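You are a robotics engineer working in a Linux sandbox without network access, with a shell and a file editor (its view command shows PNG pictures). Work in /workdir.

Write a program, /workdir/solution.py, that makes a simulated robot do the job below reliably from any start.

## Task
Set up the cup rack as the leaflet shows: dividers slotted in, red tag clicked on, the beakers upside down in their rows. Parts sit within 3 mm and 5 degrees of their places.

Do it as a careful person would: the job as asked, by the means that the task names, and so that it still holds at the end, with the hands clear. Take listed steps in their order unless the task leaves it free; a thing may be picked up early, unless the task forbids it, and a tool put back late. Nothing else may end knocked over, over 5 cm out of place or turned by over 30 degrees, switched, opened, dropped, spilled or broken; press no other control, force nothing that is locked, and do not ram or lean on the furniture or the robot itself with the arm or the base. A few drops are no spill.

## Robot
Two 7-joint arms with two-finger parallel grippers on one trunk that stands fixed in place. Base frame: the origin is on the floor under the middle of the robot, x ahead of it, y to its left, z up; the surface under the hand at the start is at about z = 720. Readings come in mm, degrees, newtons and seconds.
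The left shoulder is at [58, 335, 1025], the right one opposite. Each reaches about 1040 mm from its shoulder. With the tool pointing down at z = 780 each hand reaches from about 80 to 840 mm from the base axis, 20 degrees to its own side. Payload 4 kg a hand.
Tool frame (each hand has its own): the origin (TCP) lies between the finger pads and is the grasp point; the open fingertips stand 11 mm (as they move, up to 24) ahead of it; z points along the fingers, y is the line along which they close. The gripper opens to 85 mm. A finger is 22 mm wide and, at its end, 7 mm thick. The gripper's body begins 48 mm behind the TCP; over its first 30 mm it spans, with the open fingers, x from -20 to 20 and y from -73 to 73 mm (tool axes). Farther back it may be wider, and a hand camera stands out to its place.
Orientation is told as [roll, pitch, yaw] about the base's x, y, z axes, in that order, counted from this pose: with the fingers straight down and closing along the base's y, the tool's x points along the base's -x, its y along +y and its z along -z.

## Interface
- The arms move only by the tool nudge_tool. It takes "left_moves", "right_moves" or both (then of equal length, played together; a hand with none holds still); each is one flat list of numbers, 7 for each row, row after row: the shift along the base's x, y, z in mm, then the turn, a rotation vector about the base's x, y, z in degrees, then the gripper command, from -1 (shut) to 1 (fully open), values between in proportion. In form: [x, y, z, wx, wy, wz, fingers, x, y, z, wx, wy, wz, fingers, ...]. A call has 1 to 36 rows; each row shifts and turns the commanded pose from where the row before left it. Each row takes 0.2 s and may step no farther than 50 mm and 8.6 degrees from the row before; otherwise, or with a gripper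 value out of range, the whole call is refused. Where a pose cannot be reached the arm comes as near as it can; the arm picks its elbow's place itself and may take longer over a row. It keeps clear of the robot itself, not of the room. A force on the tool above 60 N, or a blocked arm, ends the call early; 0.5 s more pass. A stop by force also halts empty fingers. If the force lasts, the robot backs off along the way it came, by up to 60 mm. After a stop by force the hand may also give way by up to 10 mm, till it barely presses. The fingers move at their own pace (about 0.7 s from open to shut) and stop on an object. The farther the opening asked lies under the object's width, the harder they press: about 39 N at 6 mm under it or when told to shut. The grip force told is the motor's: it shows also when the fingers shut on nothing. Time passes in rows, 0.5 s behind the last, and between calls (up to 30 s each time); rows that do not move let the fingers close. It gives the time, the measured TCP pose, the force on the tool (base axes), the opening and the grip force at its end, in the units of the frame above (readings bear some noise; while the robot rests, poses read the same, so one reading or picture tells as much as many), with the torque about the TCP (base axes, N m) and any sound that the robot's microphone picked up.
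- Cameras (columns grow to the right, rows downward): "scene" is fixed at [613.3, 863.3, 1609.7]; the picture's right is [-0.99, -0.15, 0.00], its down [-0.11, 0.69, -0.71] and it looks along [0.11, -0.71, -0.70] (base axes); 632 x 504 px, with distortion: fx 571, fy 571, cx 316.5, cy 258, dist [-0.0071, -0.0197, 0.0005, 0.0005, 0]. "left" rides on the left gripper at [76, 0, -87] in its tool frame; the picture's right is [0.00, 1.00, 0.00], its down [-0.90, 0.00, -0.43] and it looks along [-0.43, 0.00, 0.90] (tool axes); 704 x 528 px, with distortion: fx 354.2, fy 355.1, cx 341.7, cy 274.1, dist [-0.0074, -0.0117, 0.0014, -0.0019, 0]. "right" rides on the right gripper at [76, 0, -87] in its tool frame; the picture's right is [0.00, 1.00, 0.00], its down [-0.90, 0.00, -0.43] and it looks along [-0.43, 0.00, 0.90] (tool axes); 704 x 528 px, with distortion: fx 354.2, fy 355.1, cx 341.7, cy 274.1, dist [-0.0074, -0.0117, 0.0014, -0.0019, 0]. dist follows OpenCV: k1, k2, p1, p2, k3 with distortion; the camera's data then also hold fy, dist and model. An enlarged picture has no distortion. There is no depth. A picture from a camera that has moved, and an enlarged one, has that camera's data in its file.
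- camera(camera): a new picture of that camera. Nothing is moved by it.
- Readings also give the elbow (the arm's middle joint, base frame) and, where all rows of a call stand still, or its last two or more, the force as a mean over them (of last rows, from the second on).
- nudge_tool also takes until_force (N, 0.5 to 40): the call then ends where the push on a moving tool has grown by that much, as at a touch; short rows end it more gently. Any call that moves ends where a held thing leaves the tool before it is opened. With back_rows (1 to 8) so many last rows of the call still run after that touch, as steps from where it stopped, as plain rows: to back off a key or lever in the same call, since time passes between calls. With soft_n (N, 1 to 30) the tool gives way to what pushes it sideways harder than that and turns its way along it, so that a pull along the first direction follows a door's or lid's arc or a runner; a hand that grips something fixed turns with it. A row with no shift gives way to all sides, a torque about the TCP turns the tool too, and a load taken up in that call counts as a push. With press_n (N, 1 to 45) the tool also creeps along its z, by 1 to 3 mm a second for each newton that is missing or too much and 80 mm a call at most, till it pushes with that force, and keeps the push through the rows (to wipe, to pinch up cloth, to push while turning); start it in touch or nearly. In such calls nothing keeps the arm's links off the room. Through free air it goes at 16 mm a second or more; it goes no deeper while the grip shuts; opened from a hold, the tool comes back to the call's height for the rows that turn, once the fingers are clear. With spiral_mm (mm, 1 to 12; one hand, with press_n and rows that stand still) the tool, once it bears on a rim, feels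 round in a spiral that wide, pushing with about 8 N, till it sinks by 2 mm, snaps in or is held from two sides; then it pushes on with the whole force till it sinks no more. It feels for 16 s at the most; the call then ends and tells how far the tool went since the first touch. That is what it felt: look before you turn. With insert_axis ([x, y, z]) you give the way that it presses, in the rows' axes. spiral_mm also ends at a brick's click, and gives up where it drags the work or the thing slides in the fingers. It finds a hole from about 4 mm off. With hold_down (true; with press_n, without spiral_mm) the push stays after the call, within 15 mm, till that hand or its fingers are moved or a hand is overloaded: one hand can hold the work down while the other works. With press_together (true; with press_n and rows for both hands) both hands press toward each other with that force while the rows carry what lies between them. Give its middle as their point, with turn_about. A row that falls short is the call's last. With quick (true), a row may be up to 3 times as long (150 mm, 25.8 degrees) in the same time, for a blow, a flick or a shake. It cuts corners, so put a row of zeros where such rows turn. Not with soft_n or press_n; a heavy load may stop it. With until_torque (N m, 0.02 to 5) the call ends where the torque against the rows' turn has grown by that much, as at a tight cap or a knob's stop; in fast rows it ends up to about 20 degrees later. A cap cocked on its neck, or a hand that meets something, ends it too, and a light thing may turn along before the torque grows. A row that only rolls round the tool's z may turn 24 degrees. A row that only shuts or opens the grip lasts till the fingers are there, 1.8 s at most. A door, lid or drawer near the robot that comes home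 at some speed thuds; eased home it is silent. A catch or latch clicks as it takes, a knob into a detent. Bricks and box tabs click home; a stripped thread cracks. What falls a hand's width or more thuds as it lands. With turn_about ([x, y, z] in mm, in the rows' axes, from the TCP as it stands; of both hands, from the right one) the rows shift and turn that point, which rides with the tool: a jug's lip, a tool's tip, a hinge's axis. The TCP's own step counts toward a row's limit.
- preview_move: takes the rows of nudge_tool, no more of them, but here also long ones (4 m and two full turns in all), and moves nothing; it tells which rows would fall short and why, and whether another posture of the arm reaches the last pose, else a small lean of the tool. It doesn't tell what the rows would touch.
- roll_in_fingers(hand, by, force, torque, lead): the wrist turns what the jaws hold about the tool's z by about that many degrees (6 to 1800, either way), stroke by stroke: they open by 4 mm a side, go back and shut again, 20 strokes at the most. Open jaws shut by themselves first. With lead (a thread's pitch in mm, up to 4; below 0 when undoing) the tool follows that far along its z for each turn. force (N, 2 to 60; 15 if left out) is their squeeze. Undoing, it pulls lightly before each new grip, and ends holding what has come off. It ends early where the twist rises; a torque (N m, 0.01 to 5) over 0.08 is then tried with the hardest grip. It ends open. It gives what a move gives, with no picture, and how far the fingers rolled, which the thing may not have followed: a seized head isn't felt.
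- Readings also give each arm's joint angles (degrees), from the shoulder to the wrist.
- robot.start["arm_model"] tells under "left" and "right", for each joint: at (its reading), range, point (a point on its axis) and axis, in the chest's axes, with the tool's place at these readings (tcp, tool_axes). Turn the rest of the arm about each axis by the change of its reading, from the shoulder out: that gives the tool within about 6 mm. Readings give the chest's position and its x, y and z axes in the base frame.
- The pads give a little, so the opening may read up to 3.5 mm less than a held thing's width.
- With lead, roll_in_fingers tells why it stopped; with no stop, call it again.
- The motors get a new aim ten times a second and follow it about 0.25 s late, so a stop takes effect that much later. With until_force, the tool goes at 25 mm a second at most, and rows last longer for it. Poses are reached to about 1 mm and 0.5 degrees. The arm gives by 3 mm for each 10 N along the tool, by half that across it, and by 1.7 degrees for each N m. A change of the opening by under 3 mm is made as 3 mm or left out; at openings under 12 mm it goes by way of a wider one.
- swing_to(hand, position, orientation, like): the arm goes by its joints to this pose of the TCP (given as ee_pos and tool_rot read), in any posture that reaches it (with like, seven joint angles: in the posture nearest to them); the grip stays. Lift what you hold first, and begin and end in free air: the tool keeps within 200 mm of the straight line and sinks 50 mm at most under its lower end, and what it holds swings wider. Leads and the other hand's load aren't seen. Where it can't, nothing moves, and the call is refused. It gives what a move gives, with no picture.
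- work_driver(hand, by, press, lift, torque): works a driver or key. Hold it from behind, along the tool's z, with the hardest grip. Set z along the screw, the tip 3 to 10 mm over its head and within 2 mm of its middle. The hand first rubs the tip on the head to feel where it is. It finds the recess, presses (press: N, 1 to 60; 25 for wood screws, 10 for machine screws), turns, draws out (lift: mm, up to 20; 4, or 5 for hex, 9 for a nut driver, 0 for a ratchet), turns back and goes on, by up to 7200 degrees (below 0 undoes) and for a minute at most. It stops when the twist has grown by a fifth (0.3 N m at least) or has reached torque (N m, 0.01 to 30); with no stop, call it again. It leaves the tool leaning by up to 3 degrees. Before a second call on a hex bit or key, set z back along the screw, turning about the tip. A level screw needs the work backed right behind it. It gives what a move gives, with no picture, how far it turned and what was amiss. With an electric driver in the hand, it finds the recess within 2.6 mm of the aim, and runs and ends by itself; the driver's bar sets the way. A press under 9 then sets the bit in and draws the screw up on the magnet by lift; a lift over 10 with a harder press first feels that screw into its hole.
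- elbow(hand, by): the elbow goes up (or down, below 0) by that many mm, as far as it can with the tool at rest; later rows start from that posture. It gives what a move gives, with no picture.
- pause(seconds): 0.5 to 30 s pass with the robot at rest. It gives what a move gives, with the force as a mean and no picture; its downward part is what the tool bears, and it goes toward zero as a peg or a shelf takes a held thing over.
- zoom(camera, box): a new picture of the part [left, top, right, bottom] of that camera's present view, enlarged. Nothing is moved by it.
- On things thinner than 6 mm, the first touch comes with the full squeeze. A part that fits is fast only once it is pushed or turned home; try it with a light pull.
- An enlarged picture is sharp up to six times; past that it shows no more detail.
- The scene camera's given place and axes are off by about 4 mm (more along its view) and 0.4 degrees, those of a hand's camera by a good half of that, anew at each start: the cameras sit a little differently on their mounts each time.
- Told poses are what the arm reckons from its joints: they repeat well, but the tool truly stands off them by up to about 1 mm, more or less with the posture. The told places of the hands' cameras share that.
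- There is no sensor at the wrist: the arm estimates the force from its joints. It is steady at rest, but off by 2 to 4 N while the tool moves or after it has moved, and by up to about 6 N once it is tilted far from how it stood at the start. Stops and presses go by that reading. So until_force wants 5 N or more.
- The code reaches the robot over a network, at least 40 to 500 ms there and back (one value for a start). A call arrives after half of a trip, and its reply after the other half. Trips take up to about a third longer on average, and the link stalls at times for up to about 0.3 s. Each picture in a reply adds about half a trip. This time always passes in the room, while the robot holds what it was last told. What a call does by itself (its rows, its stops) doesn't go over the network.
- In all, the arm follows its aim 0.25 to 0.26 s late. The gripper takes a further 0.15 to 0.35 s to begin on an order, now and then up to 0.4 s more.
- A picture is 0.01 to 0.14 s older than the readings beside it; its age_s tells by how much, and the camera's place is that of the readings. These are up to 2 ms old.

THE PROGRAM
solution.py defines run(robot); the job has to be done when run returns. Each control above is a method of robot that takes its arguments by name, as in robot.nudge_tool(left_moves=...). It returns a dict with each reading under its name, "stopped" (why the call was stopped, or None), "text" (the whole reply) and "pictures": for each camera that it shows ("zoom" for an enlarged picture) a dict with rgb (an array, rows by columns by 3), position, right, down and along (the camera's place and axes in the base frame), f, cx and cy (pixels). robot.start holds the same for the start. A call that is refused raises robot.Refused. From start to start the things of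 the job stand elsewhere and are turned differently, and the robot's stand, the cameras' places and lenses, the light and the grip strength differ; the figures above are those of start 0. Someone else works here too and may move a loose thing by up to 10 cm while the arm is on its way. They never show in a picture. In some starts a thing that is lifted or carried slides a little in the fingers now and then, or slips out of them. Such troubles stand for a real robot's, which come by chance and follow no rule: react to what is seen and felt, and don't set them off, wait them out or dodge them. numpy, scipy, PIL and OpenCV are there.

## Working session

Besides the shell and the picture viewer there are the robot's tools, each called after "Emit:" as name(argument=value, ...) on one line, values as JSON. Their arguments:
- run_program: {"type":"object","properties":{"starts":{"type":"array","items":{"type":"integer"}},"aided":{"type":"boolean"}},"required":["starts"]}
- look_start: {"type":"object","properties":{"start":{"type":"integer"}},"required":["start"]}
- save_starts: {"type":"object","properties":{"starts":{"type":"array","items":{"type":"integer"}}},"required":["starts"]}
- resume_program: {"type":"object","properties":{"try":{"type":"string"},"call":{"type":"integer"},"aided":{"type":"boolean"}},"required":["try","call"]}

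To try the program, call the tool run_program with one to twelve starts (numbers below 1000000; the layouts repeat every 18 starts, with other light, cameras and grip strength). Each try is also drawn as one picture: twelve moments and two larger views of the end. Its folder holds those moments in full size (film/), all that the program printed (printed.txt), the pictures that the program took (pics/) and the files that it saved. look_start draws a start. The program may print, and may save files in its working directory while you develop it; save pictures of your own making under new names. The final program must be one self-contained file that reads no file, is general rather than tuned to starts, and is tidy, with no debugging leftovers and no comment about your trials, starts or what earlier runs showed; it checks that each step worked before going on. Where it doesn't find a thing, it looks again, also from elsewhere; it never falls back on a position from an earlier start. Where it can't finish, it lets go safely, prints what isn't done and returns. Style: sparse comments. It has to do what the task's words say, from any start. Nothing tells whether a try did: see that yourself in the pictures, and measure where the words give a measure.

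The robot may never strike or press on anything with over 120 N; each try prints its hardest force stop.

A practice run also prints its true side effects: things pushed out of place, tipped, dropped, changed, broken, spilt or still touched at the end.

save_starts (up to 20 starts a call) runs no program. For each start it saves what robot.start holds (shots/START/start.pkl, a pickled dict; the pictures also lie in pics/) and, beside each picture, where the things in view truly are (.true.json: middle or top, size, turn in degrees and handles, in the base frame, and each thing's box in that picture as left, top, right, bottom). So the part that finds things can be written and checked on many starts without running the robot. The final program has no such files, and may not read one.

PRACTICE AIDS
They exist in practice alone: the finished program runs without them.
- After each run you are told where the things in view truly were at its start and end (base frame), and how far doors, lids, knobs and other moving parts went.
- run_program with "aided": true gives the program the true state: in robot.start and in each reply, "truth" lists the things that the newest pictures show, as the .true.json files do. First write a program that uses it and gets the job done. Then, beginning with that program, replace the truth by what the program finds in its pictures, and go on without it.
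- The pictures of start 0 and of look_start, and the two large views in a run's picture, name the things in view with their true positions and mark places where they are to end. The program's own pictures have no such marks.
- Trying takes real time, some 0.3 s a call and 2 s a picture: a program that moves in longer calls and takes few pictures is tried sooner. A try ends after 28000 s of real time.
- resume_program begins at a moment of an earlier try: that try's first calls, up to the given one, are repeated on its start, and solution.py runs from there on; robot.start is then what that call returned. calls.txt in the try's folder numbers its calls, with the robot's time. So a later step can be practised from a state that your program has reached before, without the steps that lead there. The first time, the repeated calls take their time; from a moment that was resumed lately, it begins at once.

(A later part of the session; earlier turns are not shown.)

```bash
cd /workdir && cat dev/src/c_view.py dev/src/d_find.py
```

```text
# ---------------------------------------------------------------- pictures

class View:
    """A picture with its camera."""

    def __init__(self, picture, shift=0.0, screens=()):
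        self.rgb = np.asarray(picture["rgb"], np.float32)[..., :3]
        self.eye = np.asarray(picture["position"], float) + shift
        u, _, v = np.linalg.svd(np.array([picture[k] for k in ("right", "down", "along")], float).T)
        self.axes = u @ v
        self.focal = np.array([picture["f"], picture.get("fy", picture["f"])], float)
        self.middle = np.array([picture["cx"], picture["cy"]], float)
        self.dist = np.array(picture.get("dist", np.zeros(5)), float)
        self.size = np.array(self.rgb.shape[1::-1])
        self.screens = list(screens)
        self.layers = {}

    def shift(self, by):
        self.eye, self.axes = apply(by, self.eye), by[:3, :3] @ self.axes

    def project(self, points):
        c = (np.asarray(points, float) - self.eye) @ self.axes
        x, y = np.moveaxis(np.clip(c[..., :2] / np.maximum(c[..., 2:], 1.0), -1.6, 1.6), -1, 0)
        k1, k2, p1, p2 = self.dist[:4]
        r = x * x + y * y
        g = 1 + k1 * r + k2 * r * r
        bent = [x * g + 2 * p1 * x * y + p2 * (r + 2 * x * x), y * g + p1 * (r + 2 * y * y) + 2 * p2 * x * y]
        return np.stack(bent, -1) * self.focal + self.middle

    def rays(self, pixels):
        xy = ((np.asarray(pixels, float) - self.middle) / self.focal).reshape(-1, 1, 2)
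        xy = cv2.undistortPoints(xy, np.eye(3), self.dist).reshape(-1, 2)
        return np.c_[xy, np.ones(len(xy))] @ self.axes.T

    def on_level(self, pixels, z):
        rays = self.rays(pixels)
        return self.eye + rays * (z - self.eye[2]) / np.minimum(rays[:, 2:], -0.05)

    def scale(self, points):
        """Pixels per mm at these points."""
        return self.focal[0] / np.maximum((np.asarray(points) - self.eye) @ self.axes[:, 2], 1.0)

    def shows(self, points, screens=(), margin=1.0):
        uv = self.project(points)
        inside = ((uv > 3) & (uv < self.size - 4)).all(-1)
        return inside & ~hidden(self.eye, points, self.screens + list(screens), margin)

    def layer(self, name):
        if name not in self.layers:
            r, g, b = np.moveaxis(cv2.GaussianBlur(self.rgb, (0, 0), 0.7), -1, 0)
            self.layers[name] = LAYERS[name](r, g, b).astype(np.float32)
        return self.layers[name]

    def read(self, name, pixels):
        uv = np.moveaxis(np.asarray(pixels), -1, 0)
        return ndimage.map_coordinates(self.layer(name), uv[::-1], order=1, mode="nearest")

    def flat(self, name, pose, half, step):
        """The layer as it lies in the pose's xy plane: index 0 runs along its x, index 1 along its y."""
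        xs, ys = (np.arange(-h, h + step / 2, step) for h in half)
        points = apply(pose, grid(xs, ys, [0.0])).reshape(len(xs), len(ys), 3)
        uv = self.project(points).astype(np.float32)
        return cv2.remap(self.layer(name), uv[..., 0], uv[..., 1], cv2.INTER_LINEAR), points


def whiteness(r, g, b):
    """1 where it is lighter than the table, 0 where dark or coloured, and a half where it may be either."""
    least, most = np.minimum(np.minimum(r, g), b), np.maximum(np.maximum(r, g), b)
    plain = least > 0.68 * most
    table = np.median(g[plain & (g > 85)])
    return plain * (0.5 * (g > 0.6 * table) + 0.5 * (g > 1.2 * table))


LAYERS = {
    "light": lambda r, g, b: (r + g + b) / 3,
    "r": lambda r, g, b: r,
    "b": lambda r, g, b: b,
    "log": lambda r, g, b: 60 * np.log((r + g + b) / 3 + 12),
    "blue": lambda r, g, b: b - r,
    "red": lambda r, g, b: 200 * (r - g) / (r + g + 30),
    "green": lambda r, g, b: 200 * (g - r) / (r + g + 30),
    "brown ring": lambda r, g, b: g,
    "green ring": lambda r, g, b: r,
    "white ring": lambda r, g, b: 255 * (r - b) / (r + 10),
    "is blue": lambda r, g, b: (b - r > 0.22 * (b + r) + 8) & (b > 1.15 * g),
    "is red": lambda r, g, b: (r - g > 0.13 * (r + g) + 12) & (g - b < 0.21 * (r - b)),
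    "is green": lambda r, g, b: (g > 1.2 * r + 5) & (g > 1.15 * b + 5),
    "is brown": lambda r, g, b: np.clip((r - 1.07 * g) / (0.23 * g + 3), 0, 1) * (g - b > 0.15 * (r - b)),
    "is white": whiteness,
}
# For each kind of part, the layer that tells its colour and the one that falls off at its outline.
COLOUR = {**dict.fromkeys(DIVIDERS, "is blue"), "tag": "is red", **{colour: f"is {colour}" for colour in ROWS}}
OUTLINE = {**dict.fromkeys(DIVIDERS, "blue"), "tag": "red", "brown": "red", "green": "green", "white": "log"}


@dataclass
class Edges:
    """Points of a model with the direction of the edge there and the side where the layer falls off."""
    points: np.ndarray
    along: np.ndarray
    out: np.ndarray
    layer: str
    contrast: float
    weight: float = 1.0

    def only(self, mask):
        return Edges(self.points[mask], self.along[mask], self.out[mask], self.layer, self.contrast, self.weight)


def edge_lines(lines, spacing, layer, contrast, weight=1.0):
    rows = []
    for a, b, out in lines:
        a, b = np.array(a, float), np.array(b, float)
        n = int(np.clip(round(np.linalg.norm(b - a) / spacing), 1, 72))
        rows += [(a + (b - a) * (i + 0.5) / n, unit(b - a), out) for i in range(n)]
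    return Edges(*np.array(rows, float).reshape(-1, 3, 3).transpose(1, 0, 2), layer, contrast, weight)


def snap(view, edges, pose, reach):
    """Image normals of the edges, how far along them the picture's edges lie, and which were found."""
    points = apply(pose, edges.points)
    uv = view.project(points)
    tangent = unit(view.project(points + 0.1 * edges.along @ pose[:3, :3].T) - uv)
    normal = tangent[:, ::-1] * [1, -1]
    normal *= np.sign(((view.project(points + 0.1 * edges.out @ pose[:3, :3].T) - uv) * normal).sum(1))[:, None]
    limit = np.maximum(reach * view.scale(points), 2.0)
    ticks = np.arange(-np.ceil(limit.max()) - 1, np.ceil(limit.max()) + 1.1, 0.5)
    line = uv[:, None] + ticks[:, None] * normal[:, None]
    profile = np.mean([view.read(edges.layer, line + k * tangent[:, None]) for k in (-1.5, 0, 1.5)], axis=0)
    fall = -ndimage.gaussian_filter1d(profile, 1.6, axis=1, order=1, mode="nearest") * 2
    near = np.abs(ticks) / limit[:, None]
    best = np.argmax(np.where(near <= 1, fall * (1 - 0.4 * near ** 2), -np.inf), axis=1)
    best = np.clip(best, 1, len(ticks) - 2)
    before, peak, after = (fall[np.arange(len(best)), best + k] for k in (-1, 0, 1))
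    offset = ticks[best] + 0.5 * np.clip((after - before) / (2 * (2 * peak - before - after) + 1e-6), -1, 1)
    return normal, offset, (peak > edges.contrast) & (peak >= np.maximum(before, after) * 0.97)


def fit(sight, pose, freedom, reaches, level=False, slack=0.0):
    """Moves a model onto the edges in one or more views.

    sight(pose) lists (view, edges); freedom is the expected error along and about the pose's own axes,
    or with `level` the base's; each view may be off by about `slack` on its own.
    Gives the new pose and the share of the edge points that bear it out.
    """
    axes, start, share = inverse(placed_at(pose, (0, 0, 0))) if level else np.eye(4), pose, 0.0
    for reach in reaches:
        rows, misses, spreads, weights, total, seen = [], [], [], [], 0, sight(pose)
        for view, edges in seen:
            if not len(edges.points):
                continue
            own = np.eye(len(seen))[[v for v, _ in seen].index(view)]
            normal, offset, found = snap(view, edges, pose, reach)
            points = apply(pose, edges.points)
            uv, scale = view.project(points), view.scale(points)
            moved = [view.project(apply(pose @ axes @ frame(*np.split(0.01 * e, 2)) @ axes.T, edges.points)) for e in np.eye(6)]
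            slopes = np.stack([((m - uv) * normal).sum(1) * 100 for m in moved], 1)
            rows.append(np.c_[slopes, np.kron(own, normal * scale[:, None])][found])
            misses.append(offset[found])
            spreads.append(np.maximum(0.3 * reach * scale, 0.7)[found])
            weights.append(np.full(found.sum(), edges.weight))
            total += len(points)
        if not sum(map(len, misses)):
            return pose, 0.0
        rows, misses, spreads, weights = map(np.concatenate, (rows, misses, spreads, weights))
        prior = np.maximum(np.r_[freedom, np.full(2 * len(seen), slack)], 1e-3) ** -2
        drift = np.concatenate([*step_between(np.eye(4), axes.T @ inverse(start) @ pose @ axes), np.zeros(2 * len(seen))])
        move = 0 * drift
        for widen in (3, 2, 1, 1, 1):
            w = weights / spreads ** 2 / (1 + ((misses - rows @ move) / (widen * spreads)) ** 2) ** 2
            move = np.linalg.solve(rows.T * w @ rows + np.diag(prior), rows.T * w @ misses - prior * drift)
        pose = pose @ axes @ frame(move[:3], move[3:6]) @ axes.T
        share = (abs(misses - rows @ move) < 2 * spreads).sum() / total
    return pose, share


def fit_from_afar(fit_from, pose, spread, enough):
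    """The fit from a pose or, if too few edges bear that out, the best one from many starts around it."""
    best = fit_from(pose)
    if best[1] < enough:
        offsets = np.random.default_rng(0).uniform(-1, 1, (40, 6)) * spread
        other = max((fit_from(pose @ frame(e[:3], e[3:])) for e in offsets), key=lambda f: f[1])
        best = other if other[1] > best[1] + 0.08 else best
    return best


# ---------------------------------------------------------------- finding things

def rectangle(middle, half, z, sign=1):
    (x, y), (a, b) = middle, half
    return ([((x - a, y + k * b, z), (x + a, y + k * b, z), sign * k * Y) for k in (-1, 1)] +
            [((x + k * a, y - b, z), (x + k * a, y + b, z), sign * k * X) for k in (-1, 1)])


def mesh_lines():
    for i, j, k in itertools.product(range(-11, 12), range(-8, 9), (-1, 1)):
        x, y = MESH * [i, j]
        if (i + j) % 2:
            yield (x + 1.5 * k, y, RACK_FLOOR), (x + 1.5 * k, y + MESH[1], RACK_FLOOR), k * X
        else:
            yield (x, y + 1.5 * k, RACK_FLOOR), (x + MESH[0], y + 1.5 * k, RACK_FLOOR), k * Y


RIM_EDGES = edge_lines(rectangle((0, 0), RACK_HALF, RACK_RIM) +
                       rectangle((0, 0), RACK_HALF - RACK_WALL, RACK_RIM, -1), 4, "log", 1.0)
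MESH_EDGES = edge_lines(mesh_lines(), 12, "log", 2.0, 0.3)
TRAY_EDGES = edge_lines(rectangle((0, 0), TRAY_HALF, TRAY_RIM - 1, -1), 6, "log", 3.0)
LEDGE_EDGES = edge_lines(rectangle(LEDGE, (18, 8.5), LEDGE_TOP) + rectangle(TONGUE, (9.5, 2), TONGUE_TOP), 2, "log", 1.0)
# Expected errors along and about the base's axes of a thing that stands on a known level.
STANDING = (4, 4, 0.3, 0, 0, 2)


def camera_error(view, tool, width):
    """How far the hand's camera sits from its told place, in the tool's axes, by the grey sides of the pads."""
    sides, ends = [], []
    for k in (-1, 1):
        inner, outer = k * (width / 2 + 1.4), k * (width / 2 + 6.7)
        sides += [((11, inner, -22), (11, inner, 4), -k * Y), ((11, outer, -22), (11, outer, -2), k * Y)]
        ends += [((x, inner + 0.6 * k, -26.3), (x, outer - 2 * k, -26.3), -X) for x in (7, 11)]
    edges = [(view, edge_lines(lines, spacing, "log", 1.5)) for lines, spacing in ((sides, 1), (ends, 0.3))]
    fits = [fit(lambda _: edges, tool @ frame(shift), (4, 4, 4, 0, 0, 0), (2.5, 1.5, 1, 0.5))
            for shift in grid((-4, 0, 4), (-3, 0, 3), range(-6, 7, 3))]
    seen, share = max(fits, key=lambda f: f[1])
    log("  pads", share, -local(tool, seen[:3, 3]))  #DBG
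    return -local(tool, seen[:3, 3]) if share > 0.65 else None


def contrast(view, edges, poses):
    """How well the edges stand out at each of the poses."""
    width = max(1.0, 1.5 / view.scale(poses[0][:3, 3]))
    inner, outer = (np.array([view.project(apply(p, edges.points + k * width * edges.out)) for p in poses]) for k in (-1, 1))
    fall = view.read(edges.layer, inner) - view.read(edges.layer, outer)
    return np.tanh(fall / (8 * edges.contrast)).mean(1)


def fit_rack(view, pose, screens=(), landmarks=()):
    def sight(at):
        solids = rack_solids(at)[:-1] + list(screens)
        own = [e.only(view.shows(apply(at, e.points + 0.6 * Z), solids, 0)) for e in (RIM_EDGES, MESH_EDGES, LEDGE_EDGES)]
        return [(view, edges) for edges in own + list(landmarks)]
    return fit(sight, pose, (5, 5, 3, 0.3, 0.3, 2), (4, 2.5, 1.5, 1))


def find_rack(view):
    """The rack by the mesh of its floor, then by its rim; None where it is not in the view."""
    below = view.on_level([view.middle], TABLE + RACK_FLOOR)[0]
    image, _ = view.flat("log", frame(below), (300, 300), 1.5)
    spectrum = abs(np.fft.fft2((image - image.mean()) * np.outer(*map(np.hanning, image.shape)), (1024, 1024)))
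    yaws = np.arange(0, 90, 0.25)

    def strength(angles):
        ring = np.array([np.cos(np.radians(angles)), np.sin(np.radians(angles))]) * 1024 * 1.5 / MESH.mean()
        return np.max([ndimage.map_coordinates(spectrum, ring * k % 1024, order=1) for k in np.arange(0.97, 1.03, 0.004)], 0)

    yaw = yaws[np.argmax(strength(yaws) * strength(yaws + 90))]
    image, points = view.flat("log", frame(below, yaw * Z), (360, 360), 1.5)
    wave = np.exp(2j * np.pi * np.arange(len(image)) * 1.5 / MESH.mean())
    image = image - ndimage.gaussian_filter(image, 4)
    mesh = np.minimum(*[abs(ndimage.gaussian_filter(image * w, 5)) for w in (wave[:, None], wave[None])])
    tries = []
    for quarter, size in enumerate((RACK_HALF, RACK_HALF[::-1])):
        cover = ndimage.uniform_filter(np.sqrt(mesh), ((size - RACK_WALL) * 2 / 1.5).astype(int), mode="constant")
        middle = points[np.unravel_index(cover.argmax(), cover.shape)] - RACK_FLOOR * Z
        guess = frame(middle, (yaw + 90 * quarter) * Z)
        if guess[:2, 1] @ middle[:2] < 0:
            guess = guess @ frame(turn=180 * Z)
        poses = [guess @ frame(d) for d in grid(np.arange(-30, 31, 2), np.arange(-30, 31, 2), [0])]
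        rim = RIM_EDGES.only(view.shows(apply(guess, RIM_EDGES.points)))
        if len(rim.points) > 200:
            tries.append(fit_rack(view, poses[np.argmax(contrast(view, rim, poses))]))
    pose, share = max(tries, key=lambda t: t[1], default=(None, 0))
    return pose if share > 0.6 else None


def fit_tray(view, pose, screens):
    def sight(at):
        return [(view, TRAY_EDGES.only(view.shows(apply(at, TRAY_EDGES.points), screens)))]
    return fit(sight, pose, STANDING, (8, 5, 3, 2))


def outline(view, kind, pose):
    """The edges that bound a part in this view."""
    points = corners(kind)
    hull = points[ConvexHull(view.project(apply(pose, points))).vertices]
    eye, lines = local(pose, view.eye), []
    for a, b in zip(hull, np.roll(hull, -1, 0)):
        out = unit(np.cross(b - a, a - eye))
        if np.linalg.norm(b - a) > 2.5:
            lines.append((a + 0.6 * unit(b - a), b - 0.6 * unit(b - a), out * np.sign(out @ a)))
    if kind in DIVIDERS:
        return edge_lines(lines, 0.7, OUTLINE[kind], 3.0)
    return edge_lines(lines, 1.0 if kind == "tag" else 2.5, OUTLINE[kind], 1.2 if kind == "white" else 2.5)
< truncated lines 294-306 >
...else []) + ([outline(view, part.kind, pose)] if part.stray or not foot else []):
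                yield view, edges.only(view.shows(apply(pose, edges.points), screens))
    return lambda pose: list(sight(pose))


def fit_part(views, part, freedom, reaches, screens=(), level=False, slack=0.0):
    return fit(sight_of(views, part, screens), part.pose, freedom, reaches, level, slack)


def fit_lean(views, beaker, axis):
    """A beaker's pose if it may have swung about the axis, with its foot staying in place."""
    sight, foot = sight_of(views, replace(beaker, stray=True), ()), apply(beaker.pose, 37 * Z)
    fits = [fit(sight, pivoted(beaker.pose, foot, angle * axis), (3, 3, 3, 4, 4, 0), (6, 4, 2, 1.5)) for angle in range(-32, 33, 8)]
    log("  lean", [f"{apart(f[0], beaker.pose)[1]:.0f}:{f[1]:.2f}" for f in fits])  #DBG
    return max(fits, key=lambda f: f[1] - 0.004 * apart(f[0], beaker.pose)[1])


def coloured(view, part, screens=()):
    """Whether the view has the part's colour wherever it would show the part's upper half."""
    points = apply(part.pose, 0.8 * surface(part.kind, 200)[0])
    points = points[view.shows(points, screens) & (points[:, 2] > part.place[2])]
    return not len(points) or view.read(COLOUR[part.kind], view.project(points)).mean() > (0.55 if part.kind == "white" else 0.72)


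def find_dividers(view, z):
    """Dividers that stand on edge, by their bright top at the level z."""
    below = frame(view.on_level([view.middle], z)[0])
    light, points = view.flat("b", below, (330, 330), 1.0)
    blue = cv2.morphologyEx(view.flat("blue", below, (330, 330), 1.0)[0], cv2.MORPH_TOPHAT, np.ones((41, 41))) > 22
    ridge = cv2.morphologyEx(light, cv2.MORPH_TOPHAT, cv2.getStructuringElement(cv2.MORPH_ELLIPSE, (9, 9)))
    spots = points[blue & (ridge > 0.12 * light) & (ridge > 10)][:, :2]
    angle = np.radians(np.arange(0, 180, 0.5))
    normals, found = np.c_[np.cos(angle), np.sin(angle)], []
    for _ in range(10):
        if len(spots) < 150:
            break
        across = (spots - below[:2, 3]) @ normals.T
        votes = np.array([np.convolve(np.bincount((a + 500).astype(int), minlength=1000), [1, 1, 1], "same") for a in across.T])
        k, offset = np.unravel_index(votes.argmax(), votes.shape)
        near = abs(across[:, k] + 499.5 - offset)
        line, spots = spots[near < 2.5], spots[near > 5]
        way = np.linalg.svd(line - line.mean(0), full_matrices=False)[2][0]
        along = np.sort((line - line.mean(0)) @ way)
        run = max(np.split(along, np.flatnonzero(np.diff(along) > 15) + 1), key=len)
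        for kind in DIVIDERS:
            part = Part(kind, frame((*line.mean(0) + way * (run[0] + run[-1]) / 2, z - 21), heading(way) * Z))
            beyond = apply(part.pose, grid((-part.half[0] - 12, part.half[0] + 12), [0], [21]))
            if abs(np.ptp(run) - 2 * part.half[0] + 3) < 12 and view.shows(beyond).all():
                found.append(part)
    fits = [fit_part([view], p, STANDING, (4, 3), [q.solid() for q in found if q is not p], level=True) for p in found]
    log("  divider shares", [round(f[1], 2) for f in fits])  #DBG
    return [Part(p.kind, pose) for p, (pose, share) in zip(found, fits) if share > 0.6]


def beaker_colour(view, top):
    u, v = np.clip(view.project(top + 12 * ring(24)), 0, view.size - 1).astype(int).T
    r, g, b = np.median(view.rgb[v, u], axis=0)
    if g > 1.12 * r and g > 1.1 * b:
        return "green"
    if r > 1.25 * g and g > b:
        return "brown"
    return "white" if min(r, g, b) > max(70, 0.68 * max(r, g, b)) else None


def find_beakers(view, z):
    """Beakers that stand upside down, by the bare ring of their foot at the level z."""
    below, found = frame(view.on_level([view.middle], z)[0]), []
    for colour in ROWS:
        image, points = view.flat(f"{colour} ring", below, (260, 260), 1.0)

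        def around(radius, angle):
            shift = np.float32([[1, 0, radius * np.cos(angle)], [0, 1, radius * np.sin(angle)]])
            return cv2.warpAffine(image, shift, image.shape[::-1])

        steps = [around(17.1, a) - np.maximum(around(13.5, a), around(20.6, a)) for a in np.radians(np.arange(0, 360, 22.5))]
        score = np.sort(steps, axis=0)[4]
        for top in points[(score == ndimage.maximum_filter(score, 25)) & (score > 2.5)]:
            if beaker_colour(view, top) == colour:
                part = Part(colour, frame(top - 37 * Z))
                part.pose, share = fit_part([view], part, (3, 3, 3, 0, 0, 0), (2, 1.5, 1))
                if share > 0.6:
                    found.append(part)
    return found


class Evidence:
    """What a view says for (1) and against (-1) a part that isn't known yet, on a coarse grid of pixels."""
    STEP = 3

    def __init__(self, view, kind, world):
        axes = [np.arange(0, n, self.STEP) for n in view.size]
        self.view, self.kind, self.pixels = view, kind, grid(*axes).reshape(*map(len, axes), 2)
        rays = view.rays(self.pixels.reshape(-1, 2))
        known = [p.solid() for p in world.loose + world.seated() if COLOUR[p.kind] == COLOUR[kind]]
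        self.points = view.on_level(self.pixels.reshape(-1, 2), TABLE + (35 if kind in ROWS else 15)).reshape(*map(len, axes), 3)
        self.pitch = self.STEP / view.scale(self.points)
        self.depth = depths(view.eye, rays, world.solids() + view.screens).reshape(self.pitch.shape)
        self.soft = self.say = 2 * view.read(COLOUR[kind], self.pixels) - 1

        def behind(solids, margin=0.0):
            return np.isfinite(depths(view.eye, rays, solids, margin)).reshape(self.pitch.shape)

        if kind == "white":
            self.weigh_greys([behind([floor]) for floor in world.floors()])
            known += view.screens + rack_solids(world.rack)[:4] + [p.solid() for p in world.loose + world.seated() if p.kind in ROWS]
        elif kind in ROWS:
            # The bare ring and the glare on the glaze don't speak against a beaker.
            self.say[(self.say < 0) & ~self.wider(self.say < 0, 30)] = 0
        explained = behind(known, 2.5)
        self.say[explained] = np.minimum(self.say[explained], 0)

    def weigh_greys(self, floors):
        """Grey counts where it is lighter than what lies behind, wider than the rack's bars and not as wide as a wall."""
        light, grey = self.view.read("light", self.pixels), self.say > -0.1
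        table = grey & ~np.any(floors, axis=0)
        bright = grey & (light > 1.2 * np.median(light[table]) if table.any() else False)
        self.say[grey] = (bright & ~self.wider(bright, 80))[grey]
        for floor in filter(np.any, floors):
            self.say[floor & self.wider(grey & (light > 1.4 * np.percentile(light[floor], 30)), 9)] = 1

    def wider(self, mask, width):
        """The parts of the mask that are wider than that."""
        core = ndimage.distance_transform_edt(mask) * self.pitch > width / 2
        return mask & core.any() & (ndimage.distance_transform_edt(~core) * self.pitch < 0.6 * width)

    def blur(self, by, place):
        self.soft = ndimage.gaussian_filter(self.say, by * self.view.scale(place) / self.STEP)

    def votes(self, points):
        cells = np.moveaxis(self.view.project(points) / self.STEP, -1, 0)
        depth = ndimage.map_coordinates(self.depth, cells, order=0)
        return ndimage.map_coordinates(self.soft, cells, order=1) * ((points - self.view.eye) @ self.view.axes[:, 2] < depth + 4)

    def places(self):
        """Patches of the part's colour, those first that are most like it in size."""
        labels, _ = ndimage.label(self.say > 0.5, np.ones((3, 3)))
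        size, found = 4 * HALF[self.kind][0] * HALF[self.kind][2], []
        for label in np.flatnonzero(np.bincount(labels.ravel()) > 3)[1:]:
            share = np.sum(self.pitch[labels == label] ** 2) / size
            if 0.1 < share < 3:
                found.append((abs(np.log(share)), self.points[labels == label].mean(0)))
        return [place for _, place in sorted(found, key=lambda f: f[0])]


class Silhouettes:
    """Views of a place, and the pose in which a part best covers the patches of its colour in them."""

    def __init__(self, world, kind, place):
        span = 1.3 * np.linalg.norm(HALF[kind]) + 40
        self.world, self.kind, self.place, self.step = world, kind, place, 1 + span / 90
        self.evidence, self.leads = [], []
        self.low = np.array([*place[:2] - span, TABLE - 20])
        axes = [np.arange(a, b, self.step) for a, b in zip(self.low, [*place[:2] + span, TABLE + (160 if kind in ROWS else 75 + span / 3)])]
        self.points = grid(*axes)
        near = [s for s in world.solids() if s.distance(place) < 1.5 * span]
        self.gaps = clearance(self.points, near).reshape(*map(len, axes))
        self.votes = np.minimum(self.gaps.ravel() + 1.5, 0) - (self.gaps.ravel() > 2 * max(HALF[kind]) + 10)

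    @property
    def views(self):
        return [e.view for e in self.evidence]

    def add(self, view):
        self.evidence.append(Evidence(view, self.kind, self.world))
        self.votes += self.evidence[-1].votes(self.points)

    def score(self, kind, turns, places, count):
        points, normals = (p @ np.swapaxes(turns, -1, -2) for p in surface(kind, count))
        points, cover = points + places[..., None, :], 0.0
        for e in self.evidence:
            facing = np.maximum((unit(e.view.eye - points) * normals).sum(-1), 0)
            cover += 4 * e.votes(points) * facing * (e.view.scale(points) / e.view.scale(self.place)) ** 2
        gaps = ndimage.map_coordinates(self.gaps, np.moveaxis((points - self.low) / self.step, -1, 0), order=1, cval=-11)
        sunk = np.maximum(-1.5 - gaps, 0) * ((kind not in ROWS) | (surface(kind, count)[1][:, 2] > -0.9))
        afloat = np.maximum(abs(gaps).min(-1) - 8, 0)
        return (cover / len(self.evidence) - 0.4 * sunk).mean(-1) - 0.05 * afloat

    def best(self, kind):
        """A part of this kind at the best pose that a random search finds, and its score."""
        rng, part = np.random.default_rng(0), Part(kind, np.eye(4), True)
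        order = np.argsort(-self.votes - 0.3 * rng.random(len(self.votes)))
        a, b = rng.choice(self.points[order[:max(50, (self.votes > self.votes.max() - 0.6).sum())]], (2, 3000))
        length = unit(a - b + rng.normal(size=a.shape))
        across = unit(np.cross(length, rng.normal(size=a.shape)))
        turns, places = np.stack([length, across, np.cross(length, across)], -1), (a + b) / 2
        for k, lead in enumerate(self.leads):
            turns[k], places[k] = lead[:3, :3], lead[:3, 3]
        strides = part.freedom(1) * np.r_[(part.half / part.half.min()) ** 0.3, 1, 1, 1]
        for spread, count, detail in ((10, 120, 80), (6, 60, 120), (4, 30, 200), (2.5, 16, 300), (1.5, 8, 500), (0.8, 4, 800)):
            for e in self.evidence:
                e.blur(0.3 * spread, self.place)
            kept = np.argsort(-self.score(kind, turns, places, detail))[:count]
            turns, places = turns[kept], places[kept]
            for _ in range(10):
                noise = rng.normal(0, spread * strides, (count, 12, 6)) * (rng.random((count, 12, 6)) < 0.5)
                noise[:, 0] = 0
                tried = turns[:, None] @ Rotation.from_rotvec(noise[..., 3:].reshape(-1, 3), degrees=True).as_matrix().reshape(count, 12, 3, 3)
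                moved = places[:, None] + noise[..., :3] @ np.swapaxes(turns, -1, -2)
                scores = self.score(kind, tried, moved, detail)
                turns, places = (x[np.arange(count), scores.argmax(1)] for x in (tried, moved))
        k = scores.max(1).argmax()
        part.pose[:3, :3], part.pose[:3, 3] = turns[k], places[k]
        self.leads += [part.pose @ frame(shift * PITCH / 2 * X) for shift in (-1, 0, 1)]
        return part, scores.max()


def notch_sign(view, kind, pose, screens):
    """How clearly the notches show where this pose of a divider has them; below 0 where they are lacking."""
    marks = [0.0]
    for notch in NOTCHES[kind]:
        points = apply(pose, notch + grid(np.arange(-12, 12.1, 0.5), [0], (-4, -2, 0, 2, 4)))
        if view.shows(points, screens).mean() > 0.9:
            profile = view.read("blue", view.project(points)).reshape(-1, 5).mean(1)
            beside = np.median(np.r_[profile[:10], profile[-10:]])
            marks.append(np.clip(1 - profile[12:-12].min() / max(beside, 10), 0, 1) - 0.2)
    return 4 * sum(marks) * abs(unit(local(pose, view.eye))[1])


def mouth_sign(view, pose, screens):
    """How clearly the seam on the tag's face and the dark of its mouth show where this pose has them."""
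    eye = local(pose, view.eye)
    face = apply(pose, grid(np.arange(-11, 11.1, 0.25), [6 * np.sign(eye[1])], np.arange(-1, 7.05, 0.1)))
    profile = view.read("light", view.project(face)).reshape(-1, 81).mean(0)
    seam = abs(ndimage.gaussian_filter1d(profile, 1.5) - ndimage.gaussian_filter1d(profile, 6))[28:53].max()
    slot, lips = (apply(pose, grid(np.arange(-8, 9), np.sign(eye[1]) * np.array(ys), [-15.1])) for ys in ([0.5, 1.5], [3.6, 4.2]))
    visible = unit(eye + 15 * Z)[2] < -0.2 and view.shows(slot, screens, 0).mean() > 0.7
    slot, lips = (np.median(view.read("r", view.project(p))) for p in (slot, lips))
    return np.log(seam + 0.1) * (abs(unit(eye)[1]) > 0.35) + 6 * max(0.0, 0.8 - slot / lips) * visible


def upside_down(views, part, screens):
    """Whether the views clearly show a divider's notches at its other edge."""
    as_is, flipped = (sum(notch_sign(view, part.kind, pose, screens) for view in views) for pose in (part.pose, part.pose @ FLIP))
    log(f"  notches {as_is:.1f} {flipped:.1f}")  #DBG
    return flipped > max(as_is, 0) + 1.5


def judge(views, part, screens):
    """The part fitted to the views, how well they bear its outline out, and how much speaks for its way round."""
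    def fit_from(pose):
        return fit_part(views, replace(part, pose=pose), part.freedom(4), (8, 5, 4, 3), screens, slack=1.5)

    part, shares, sign = replace(part, pose=fit_from_afar(fit_from, part.pose, part.freedom(10), 0.88)[0]), [], 0.0
    for view in views:
        pose, share = fit_part([view], part, (2, 2, 2, *part.freedom(0.5)[3:]), (3, 2), screens)
        shares.append(share)
        if part.kind in ROWS:
            sign += (share - 0.5) * sum(len(edges.points) for _, edges in sight_of([view], part, screens)(pose)) / 20
        else:
            sign += mouth_sign(view, pose, screens) if part.kind == "tag" else notch_sign(view, part.kind, pose, screens)
    return part, np.mean(np.sort(shares)[-2:]), sign


def ways_round(views, part, screens):
    """The verdicts on a part in each way round that has about its outline, the likeliest first."""
    turns = [frame(turn=90 * k * Y) for k in range(4)] if part.kind == "tag" else [np.eye(4), FLIP]
    return sorted((judge(views, replace(part, pose=part.pose @ turn), screens) for turn in turns), key=lambda verdict: -verdict[2])
```

```bash
cd /workdir && cat dev/src/e_plan.py dev/src/f_body.py
```

```text
# ---------------------------------------------------------------- planning

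HIGH = TABLE + 100
REACH = 728.0
ELBOW_ROOM = 45.0


def circles(middles, radii):
    return (np.asarray(middles)[:, None, :2] + np.reshape(radii, (-1, 1, 1)) * ring(12)[:, :2]).reshape(-1, 2)


class World:
    """What is known of the things on the table, and the room that the arms may use."""

    def __init__(self, arms):
        self.rack, self.trays, self.clips = None, {}, []
        self.loose, self.seats, self.tried = [], list(seats()), []
        self.room = ConvexHull(np.vstack([circles(a.now[0], BEAD_RADII - 15) for a in arms]))
        self.admit([a.shoulder for a in arms])

    def admit(self, places):
        """Walls aren't seen, so the arms keep to where they stood and to the things' surroundings."""
        self.room = ConvexHull(np.vstack([self.room.points[self.room.vertices], circles(places, 125)]))

    def outside(self, points):
        return (points[..., :2] @ self.room.equations[:, :2].T + self.room.equations[:, 2]).max(-1)

    def seated(self):
        return [Part(s.kind, self.rack @ s.pose) for s in self.seats if s.filled]

    def landmarks(self):
        """In the rack's frame, the rings of the beakers that still stand where they were measured."""
        standing = [p.place for p in self.loose + self.seated()]
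        rings = [(ring_edges(s.kind), s.seen) for s in self.seats if s.seen is not None and close_to(apply(self.rack, s.seen), standing, 6)]
        return [replace(edges, points=edges.points + place, weight=0.5) for edges, place in rings]

    def parts(self, without=None):
        return [p.solid() for p in self.loose + self.seated() if p is not without]

    def solids(self, without=None):
        solids = [block(np.eye(4), (-2000, 2000), (-2000, 2000), (0, TABLE))] + self.clips + self.parts(without)
        solids += [s for tray in self.trays.values() for s in tray_solids(tray)]
        return solids + ([] if self.rack is None else rack_solids(self.rack))

    def floors(self):
        return [tray_solids(tray)[-1] for tray in self.trays.values()] + rack_solids(self.rack)[-1:]

    def afield(self, place):
        """How far the place is from the rack and the trays."""
        return clearance(np.r_[place[:2], TABLE + 3], self.floors())

    def settled(self, part):
        """A part as it was seen, put level and onto the ground where it nearly lies so."""
        if part.kind == "tag" and part.pose[2, 1] < 0:
            part = replace(part, pose=part.pose @ frame(turn=180 * Z))
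        axis = abs(part.pose[2, :3]).argmax()
        up = part.pose[:3, axis] * np.sign(part.pose[2, axis])
        ground = part.place[2] - depths(part.place, -Z[None], self.solids())[0]
        level = placed_at(frame(turn=np.degrees(np.cross(up, Z))) @ part.pose, part.place)
        drop = part.place[2] - part.half[axis] - ground
        if abs(part.outskirts(level) - part.outskirts()).max() < 2.7 and -9 < drop < 4:
            regular = axis == 1 if part.kind == "tag" else level[2, 2] > 0.9
            return Part(part.kind, raised(level, -drop), not regular)
        return replace(part, pose=raised(part.pose, max(0.0, ground - part.outskirts()[:, 2].min()) * (ground < TABLE + 10)))


@functools.cache
def hand_skin(opening):
    return np.vstack([s.skin(4 if s.half[0] < 16 else 6) for s in hand_solids(np.eye(4), opening)])


def hand_gap(pose, opening, solids):
    points = apply(pose, hand_skin(round(opening)))
    points = points[points[:, 2] < HIGH + 20]
    near = [s for s in solids if len(points) and s.distance(points[::17]).min() < 25]
    return clearance(points, near).min() if near else 20.0


def lifted(pose, hanging=0.0):
    """The pose, raised till the hand and what hangs from it can pass over everything."""
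    box = grid((-40, 102), (-75, 75), (-180, -82))
    lowest = apply(pose, np.vstack([box, grid((-12, 12), (-56, 56), [25])]))[:, 2].min()
    return raised(pose, max(0.0, HIGH + hanging - lowest))


@dataclass(eq=False)
class Way:
    """Poses for an arm to pass; planning adds how it gets to the first and the space that it sweeps."""
    arm: Arm
    poses: list
    cost: float = 0.0
    about: object = None
    lead: list = None
    posture: np.ndarray = None
    beads: np.ndarray = None


def in_reach(arm, poses):
    poses = np.asarray(poses)
    span = np.linalg.norm(poses[:, :3, 3] - WRIST * poses[:, :3, 2] - arm.shoulder, axis=1)
    return span.max() < REACH and span.min() > 280


def clear_of(arm, pose, hanging):
    """The lifted pose, drawn in where the arm would be stretched."""
    pose = lifted(pose, hanging)
    wrist = apply(pose, -WRIST * Z) - arm.shoulder
    spare = np.sqrt(max((REACH - 6) ** 2 - wrist[2] ** 2, 0)) - np.linalg.norm(wrist[:2])
    return frame(min(spare, 0) * unit(wrist * [1, 1, 0])) @ pose


def relaxed(arm, place):
    """An easy pose near the place, with the wrist unwound."""
    away = (np.asarray(place) - arm.shoulder) * [1, 1, 0]
    spot = arm.shoulder + unit(away) * np.clip(np.linalg.norm(away), 420, 640)
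    return tool_pose((*spot[:2], np.clip(place[2], HIGH + 80, 1000)), heading(away), 15)


def rests(arm, other):
    """Poses with the hand drawn back, the more to its own side the better."""
    poses = [tool_pose(arm.shoulder * [1, 1, 0] + apply(frame(turn=angle * Z), (radius, 0, z)), angle, 10)
             for angle in range(-70, 71, 10) for radius, z in ((370, 920), (450, 980), (350, 1150))]
    return [Way(arm, [pose], 4 - np.linalg.norm(pose[:2, 3] - other.shoulder[:2]) / 300) for pose in poses]


def track_costs(world, arm, tracks, obstacle):
    """What each run of joint angles costs (infinite where it isn't safe), and its beads."""
    beads = arm.beads(tracks.reshape(-1, 7)).reshape(*tracks.shape[:2], -1, 3)
    steps = abs(np.diff(tracks, axis=1)).max(-1)
    slack, bend = arm.slack(tracks).min(1), tracks[:, 1:, 3].min(1)
    gaps = clearance(beads, TRUNK) - BEAD_RADII
    beyond = world.outside(beads) + BEAD_RADII
    links, hand = beyond[..., :8].max(2) + ELBOW_ROOM, beyond[..., 8:].max(2)
    stray = np.maximum(*[d.max(1) - np.maximum(d[:, 0], 10) for d in (links, hand)])
    low = beads[..., 2] - BEAD_RADII < HIGH - 15
    low[..., 8:14] = False
    if low.any():
        gaps[low] = np.minimum(gaps[low], clearance(beads[low], world.solids()) - np.broadcast_to(BEAD_RADII, low.shape)[low])
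    gap = gaps[:, 1:].min((1, 2))
    near = bead_gaps(beads.reshape(-1, *beads.shape[2:]), obstacle).reshape(len(tracks), -1).min(1)
    elbow, wrist = (beads[:, -1, i] - arm.shoulder for i in (3, 7))
    swivel = abs((elbow * unit(np.cross(wrist, Z))).sum(1))
    cost = (0.01 * steps.sum(1) + 0.1 * np.maximum(25 - slack, 0) + 0.05 * np.maximum(25 - gap, 0) + 0.004 * swivel +
            0.05 * np.maximum(steps.max(1) - 20, 0) + 0.4 * np.maximum(stray, 0) + 0.06 * np.maximum(35 - bend, 0))
    safe = (slack > min(4, arm.slack(arm.joints) - 1)) & (gap > np.minimum(0, gaps[:, 0].min(1) - 2))
    inside = (stray < 40) & (hand.max(1) < np.maximum(hand[:, 0] + 3, 48))
    return np.where(safe & inside & (steps.max(1) < 45), cost, np.inf), near, beads


def plan(world, ways, arms, firm=False, spare=None, swings=True):
    """The cheapest way that its arm can follow, or None.

    The other arm bars the way if `firm`; otherwise it can be moved aside. The way has to end clear of `spare`.
    """
    ways = sorted((w for w in ways if in_reach(w.arm, w.poses)), key=lambda w: w.cost)
    best = Way(None, [], np.inf)
    for swing, arm in itertools.product((False, True)[:1 + swings], arms):
        own = [w for w in ways if w.arm is arm]
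        other = arms[arm is arms[0]]
        for batch in (own[i:i + 30] for i in range(0, min(len(own), 30 if swing else 150), 30)):
            if batch[0].cost + 6 * swing + 1 > best.cost:
                break
            tried, tracks, reached = (swung if swing else led)(arm, batch)
            if not tried:
                continue
            costs, near, beads = track_costs(world, arm, tracks, other.now)
            costs += [w.cost + 6 * swing for w in tried] + np.where(near > min(25, bead_gaps(arm.now, other.now).min() - 2), 0, np.inf if firm else 1.5)
            if spare is not None:
                costs[bead_gaps(beads[:, -1], spare).min(1) < 40] = np.inf
            k = np.argmin(np.where(reached, costs, np.inf))
            if reached[k] and costs[k] < best.cost:
                best = replace(tried[k], cost=costs[k], beads=beads[k])
    return best if best.arm else None


def led(arm, ways):
    """Each way with straight runs to its start: direct, and through a relaxed pose."""
    up, tried = clear_of(arm, arm.aim, arm.hanging), []
    for way in ways:
        over = clear_of(arm, way.poses[0], arm.hanging)
        via = relaxed(arm, (up[:3, 3] + over[:3, 3]) / 2)
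        tried += [replace(way, lead=[up, up, over]), replace(way, lead=[up, via, over])]
    return tried, *arm.trace(np.tile(arm.joints, (len(tried), 1)), np.array([[arm.aim, *w.lead, *w.poses] for w in tried]))


def ease(world, arm, other, paths):
    """What it costs the arm to get to each of the paths and along it."""
    _, tracks, reached = led(arm, [Way(arm, path) for path in paths])
    return np.where(reached, track_costs(world, arm, tracks, other.now)[0], np.inf).reshape(-1, 2).min(1)


def swung(arm, ways):
    """Each way with a swing into each of the postures at its start."""
    up, *overs = (clear_of(arm, pose, arm.hanging + 50) for pose in [arm.aim] + [w.poses[0] for w in ways])
    postures, valid = arm.postures(np.array(overs))
    valid &= arm.slack(postures) > 10
    tried = [replace(ways[i], lead=[up, overs[i]], posture=postures[i, j]) for i, j in zip(*np.nonzero(valid))]
    if not tried:
        return [], None, None
    tracks, reached = arm.trace(postures[valid], np.array([[w.lead[1], *w.poses] for w in tried]))
    swings = np.linspace(arm.solve(arm.joints[None], up[None], 6)[0], tracks[:, 0], 12, axis=1)
    tips = arm.chain(swings.reshape(-1, 7))[0][:, 2, 3].reshape(len(tried), -1)
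    return tried, np.concatenate([swings, tracks], 1), reached & (tips.min(1) > HIGH + 25 + arm.hanging)


def eye_pose(target, towards, slant, distance, above=0.0):
    """The tool's pose from which its camera sees the target, `above` degrees over the picture's middle."""
    pose = tool_pose(np.zeros(3), towards, slant + CAMERA_LEAN - above)
    sight = tool_pose(np.zeros(3), towards, slant)[:3, 2]
    return placed_at(pose, target - distance * sight - apply(pose, CAMERA))


def aimed(eye, target, towards):
    """The tool's pose with its camera at the eye, heading `towards` and tilted to have the target in good view."""
    x, y, z = local(frame(eye, towards * Z), target)
    roll = np.degrees(np.arctan2(y, np.hypot(x, z)))
    tilt = np.degrees(np.arctan2(x, -z)) + CAMERA_LEAN
    tilt += np.clip(25 - tilt, -18, 8)
    pose = tool_pose(np.zeros(3), towards, tilt) @ frame(turn=(roll - np.clip(roll, -25, 25)) * X)
    return placed_at(pose, eye - apply(pose, CAMERA))


# ---------------------------------------------------------------- moving and looking

FREE, LADEN, SLOW = (45, 8), (25, 6), (5, 2)
JOINT_STEP = 8.0


class Trouble(Exception):
    """A step did not work; the weight tells how much of the patience for a seat that uses up."""
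    weight = 1


class Absence(Trouble):
    """A part was not found."""
    weight = 5


class Collision(Trouble):
    """An arm met something hard."""
    weight = 5


class Refusal(Trouble):
    """The robot turned a call down."""


def heard(reply):
    return " ".join(line for line in reply["text"].splitlines() if line.startswith("heard"))


class Body:
    """The robot's arms and cameras."""

    def __init__(self, robot):
        self.robot = robot
        self.arms = [Arm(side, robot.start) for side in SIDES]
        self.world = World(self.arms)
        self.breakage = False

    def other(self, arm):
        return self.arms[arm is self.arms[0]]

    def call(self, name, **arguments):
        try:
            reply = getattr(self.robot, name)(**arguments)
        except self.robot.Refused as refusal:
            raise Refusal(f"{name} was refused: {refusal}") from None
        for arm in self.arms:
            arm.read(reply)
        self.breakage |= "crash" in heard(reply)
        self.clock = reply.get("clock", 0); self.calls = getattr(self, 'calls', 0) + 1  #DBG
        return reply

    def move(self, arm, poses, pace=FREE, opening=None, **options):
        """Straight runs through the poses; gives the last reply."""
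        arm.opening = arm.opening if opening is None else opening
        grip, rows = float(np.clip(2 * arm.opening / FULL_OPENING - 1, -1, 1)), []
        track = arm.joints[None, None]
        for before, pose in zip([arm.aim, *poses], poses):
            shift, turn = step_between(before, pose)
            count = max(np.linalg.norm(shift) / pace[0], np.linalg.norm(turn) / pace[1])
            # A joint that can't keep up would make the elbow swing out.
            track, _ = arm.trace(track[:, -1], np.array([[before, pose]]))
            steps = abs(np.diff(track[0], axis=0))
            count = int(np.ceil(np.clip(steps.max() * len(steps) / JOINT_STEP, count, 4 * count) - 1e-3))
            rows += [[*map(float, np.r_[shift, turn] / count), grip]] * count if count else []
        rows = rows or [[0.0] * 6 + [grip]]
        for i in range(0, len(rows), 36):
            reply = self.call("nudge_tool", **{f"{arm.side}_moves": sum(rows[i:i + 36], [])}, **options)
            if reply["stopped"]:
                break
        shift, turn = apart(poses[-1], arm.pose)  #DBG
        log(f"  #{self.calls} {self.clock:.1f} move {arm.side} {len(rows)} rows to", poses[-1][:3, 3], "off", arm.pose[:3, 3] - poses[-1][:3, 3], f"{turn:.2f}", "w", arm.width, "F", arm.force, "q", arm.joints.round(), options or "", reply["stopped"] or "", sounds(reply))  #DBG
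        cut_short = reply["stopped"] or "out of reach" in reply["text"] or "press_n" in options
        arm.aim = arm.pose if cut_short else poses[-1]
        return reply

    def reach(self, arm, poses, pace=FREE, opening=None, **options):
        """A move that has to arrive."""
        reply = self.move(arm, poses, pace, opening, **options)
        shift, turn = apart(arm.aim, arm.pose)
        if (shift > 3.5 or turn > 1.5) and np.linalg.norm(arm.force) < 8:
            # A press leaves the commanded pose beyond the measured one.
            arm.aim = arm.pose
            reply = self.move(arm, poses[-1:], SLOW, **options)
        if any(word in str(reply["stopped"]) for word in ("limit", "blocked")):
            raise Collision(f"the {arm.side} arm met something ({reply['stopped']})")
        shift, turn = apart(poses[-1], arm.pose)
        if reply["stopped"] or shift > 6 or turn > 3:
            raise Trouble(f"the {arm.side} hand did not arrive ({reply['stopped'] or 'out of reach'})")

    def settle(self, arm, pose):
        """Takes out what the hand is off to the side of the pose."""
        miss = (pose[:3, 3] - arm.pose[:3, 3]) * [1, 1, 0]
        if 0.6 < np.linalg.norm(miss) < 3.5:
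            self.move(arm, [frame(0.75 * miss) @ arm.aim], SLOW)

    def approach(self, ways, opening=None):
        """Brings an arm to the start of the best way, after the other has made room; None if no way is open."""
        way = plan(self.world, ways, self.arms)
        if way and bead_gaps(self.other(way.arm).now, way.beads).min() < 25:
            other = self.other(way.arm)
            if not self.rest(other, way.beads):
                for arm in (other, way.arm, other):
                    self.rest(arm)
                way = plan(self.world, ways, self.arms, firm=True)
        try:
            return way and self.enter(way, opening)
        except Refusal:
            way = plan(self.world, ways, self.arms, firm=True, swings=False)
            return way and self.enter(way, opening)

    def enter(self, way, opening=None):
        arm = way.arm
        pace = LADEN if arm.hanging else FREE
        if way.posture is None:
            self.reach(arm, [*way.lead, way.poses[0]], pace, opening)
            return way
        up, over = way.lead
        self.reach(arm, [up], pace, opening)
        turn = Rotation.from_matrix(over[:3, :3] @ TOOL_DOWN).as_euler("xyz", degrees=True)
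        reply = self.call("swing_to", hand=arm.side, position=over[:3, 3].tolist(), orientation=turn.tolist(), like=way.posture.tolist())
        log("  swung", arm.side, way.posture.round(), arm.joints.round(), [l for l in reply["text"].splitlines() if not l.startswith(("left_", "right_", "chest"))])  #DBG
        arm.aim = arm.pose
        if apart(over, arm.pose)[0] > 10:
            raise Trouble(f"the {arm.side} arm did not swing through")
        self.reach(arm, [way.poses[0]], pace)
        return way

    def rest(self, arm, spare=None):
        """Draws the hand back, clear of the space `spare`; None if it can't."""
        way = plan(self.world, rests(arm, self.other(arm)), self.arms, firm=True, spare=spare)
        return way and self.enter(way)

    def view(self, arm, points=None):
        """A picture from the arm's camera, enlarged to the points if there are any."""
        if points is None:
            picture = self.call("camera", camera=arm.side)["pictures"][arm.side]
            arm.calibrate(picture)
        else:
            pixels = arm.lens.project(local(arm.pose, points) - arm.camera_error)
            size = np.clip((np.ptp(pixels, axis=0) / arm.lens.size).max(), 1 / 6, 1) * arm.lens.size
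            corner = np.clip((pixels.min(0) + pixels.max(0) - size) / 2, 0, arm.lens.size - size)
            picture = self.call("zoom", camera=arm.side, box=[int(v) for v in np.r_[corner, corner + size]])["pictures"]["zoom"]
        screens = jaw_solids(arm.pose, arm.width) + self.other(arm).solids()
        return keep(self, View(picture, arm.pose[:3, :3] @ arm.camera_error, screens))  #DBG
        return View(picture, arm.pose[:3, :3] @ arm.camera_error, screens)

    def look_down(self, place, distance=370.0):
        """A view of the place from above, by the hand that gets there best; None if neither does."""
        ways = [Way(arm, [eye_pose(place, heading(place - arm.shoulder) + turn, slant, distance, 11)],
                    slant / 4 + abs(turn) / 60 + np.linalg.norm(place - arm.shoulder) / 40)
                for arm in self.arms for turn in (-30, 0, 30) for slant in (0, 10, 20, 30) if not arm.hanging]
        way = self.approach(ways, FULL_OPENING)
        surroundings = place + grid(range(-120, 121, 60), range(-120, 121, 60), [0])
        if way and hidden(apply(way.arm.pose, CAMERA), surroundings, self.other(way.arm).solids()).any():
            self.rest(self.other(way.arm))
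        return way and self.view(way.arm)
```

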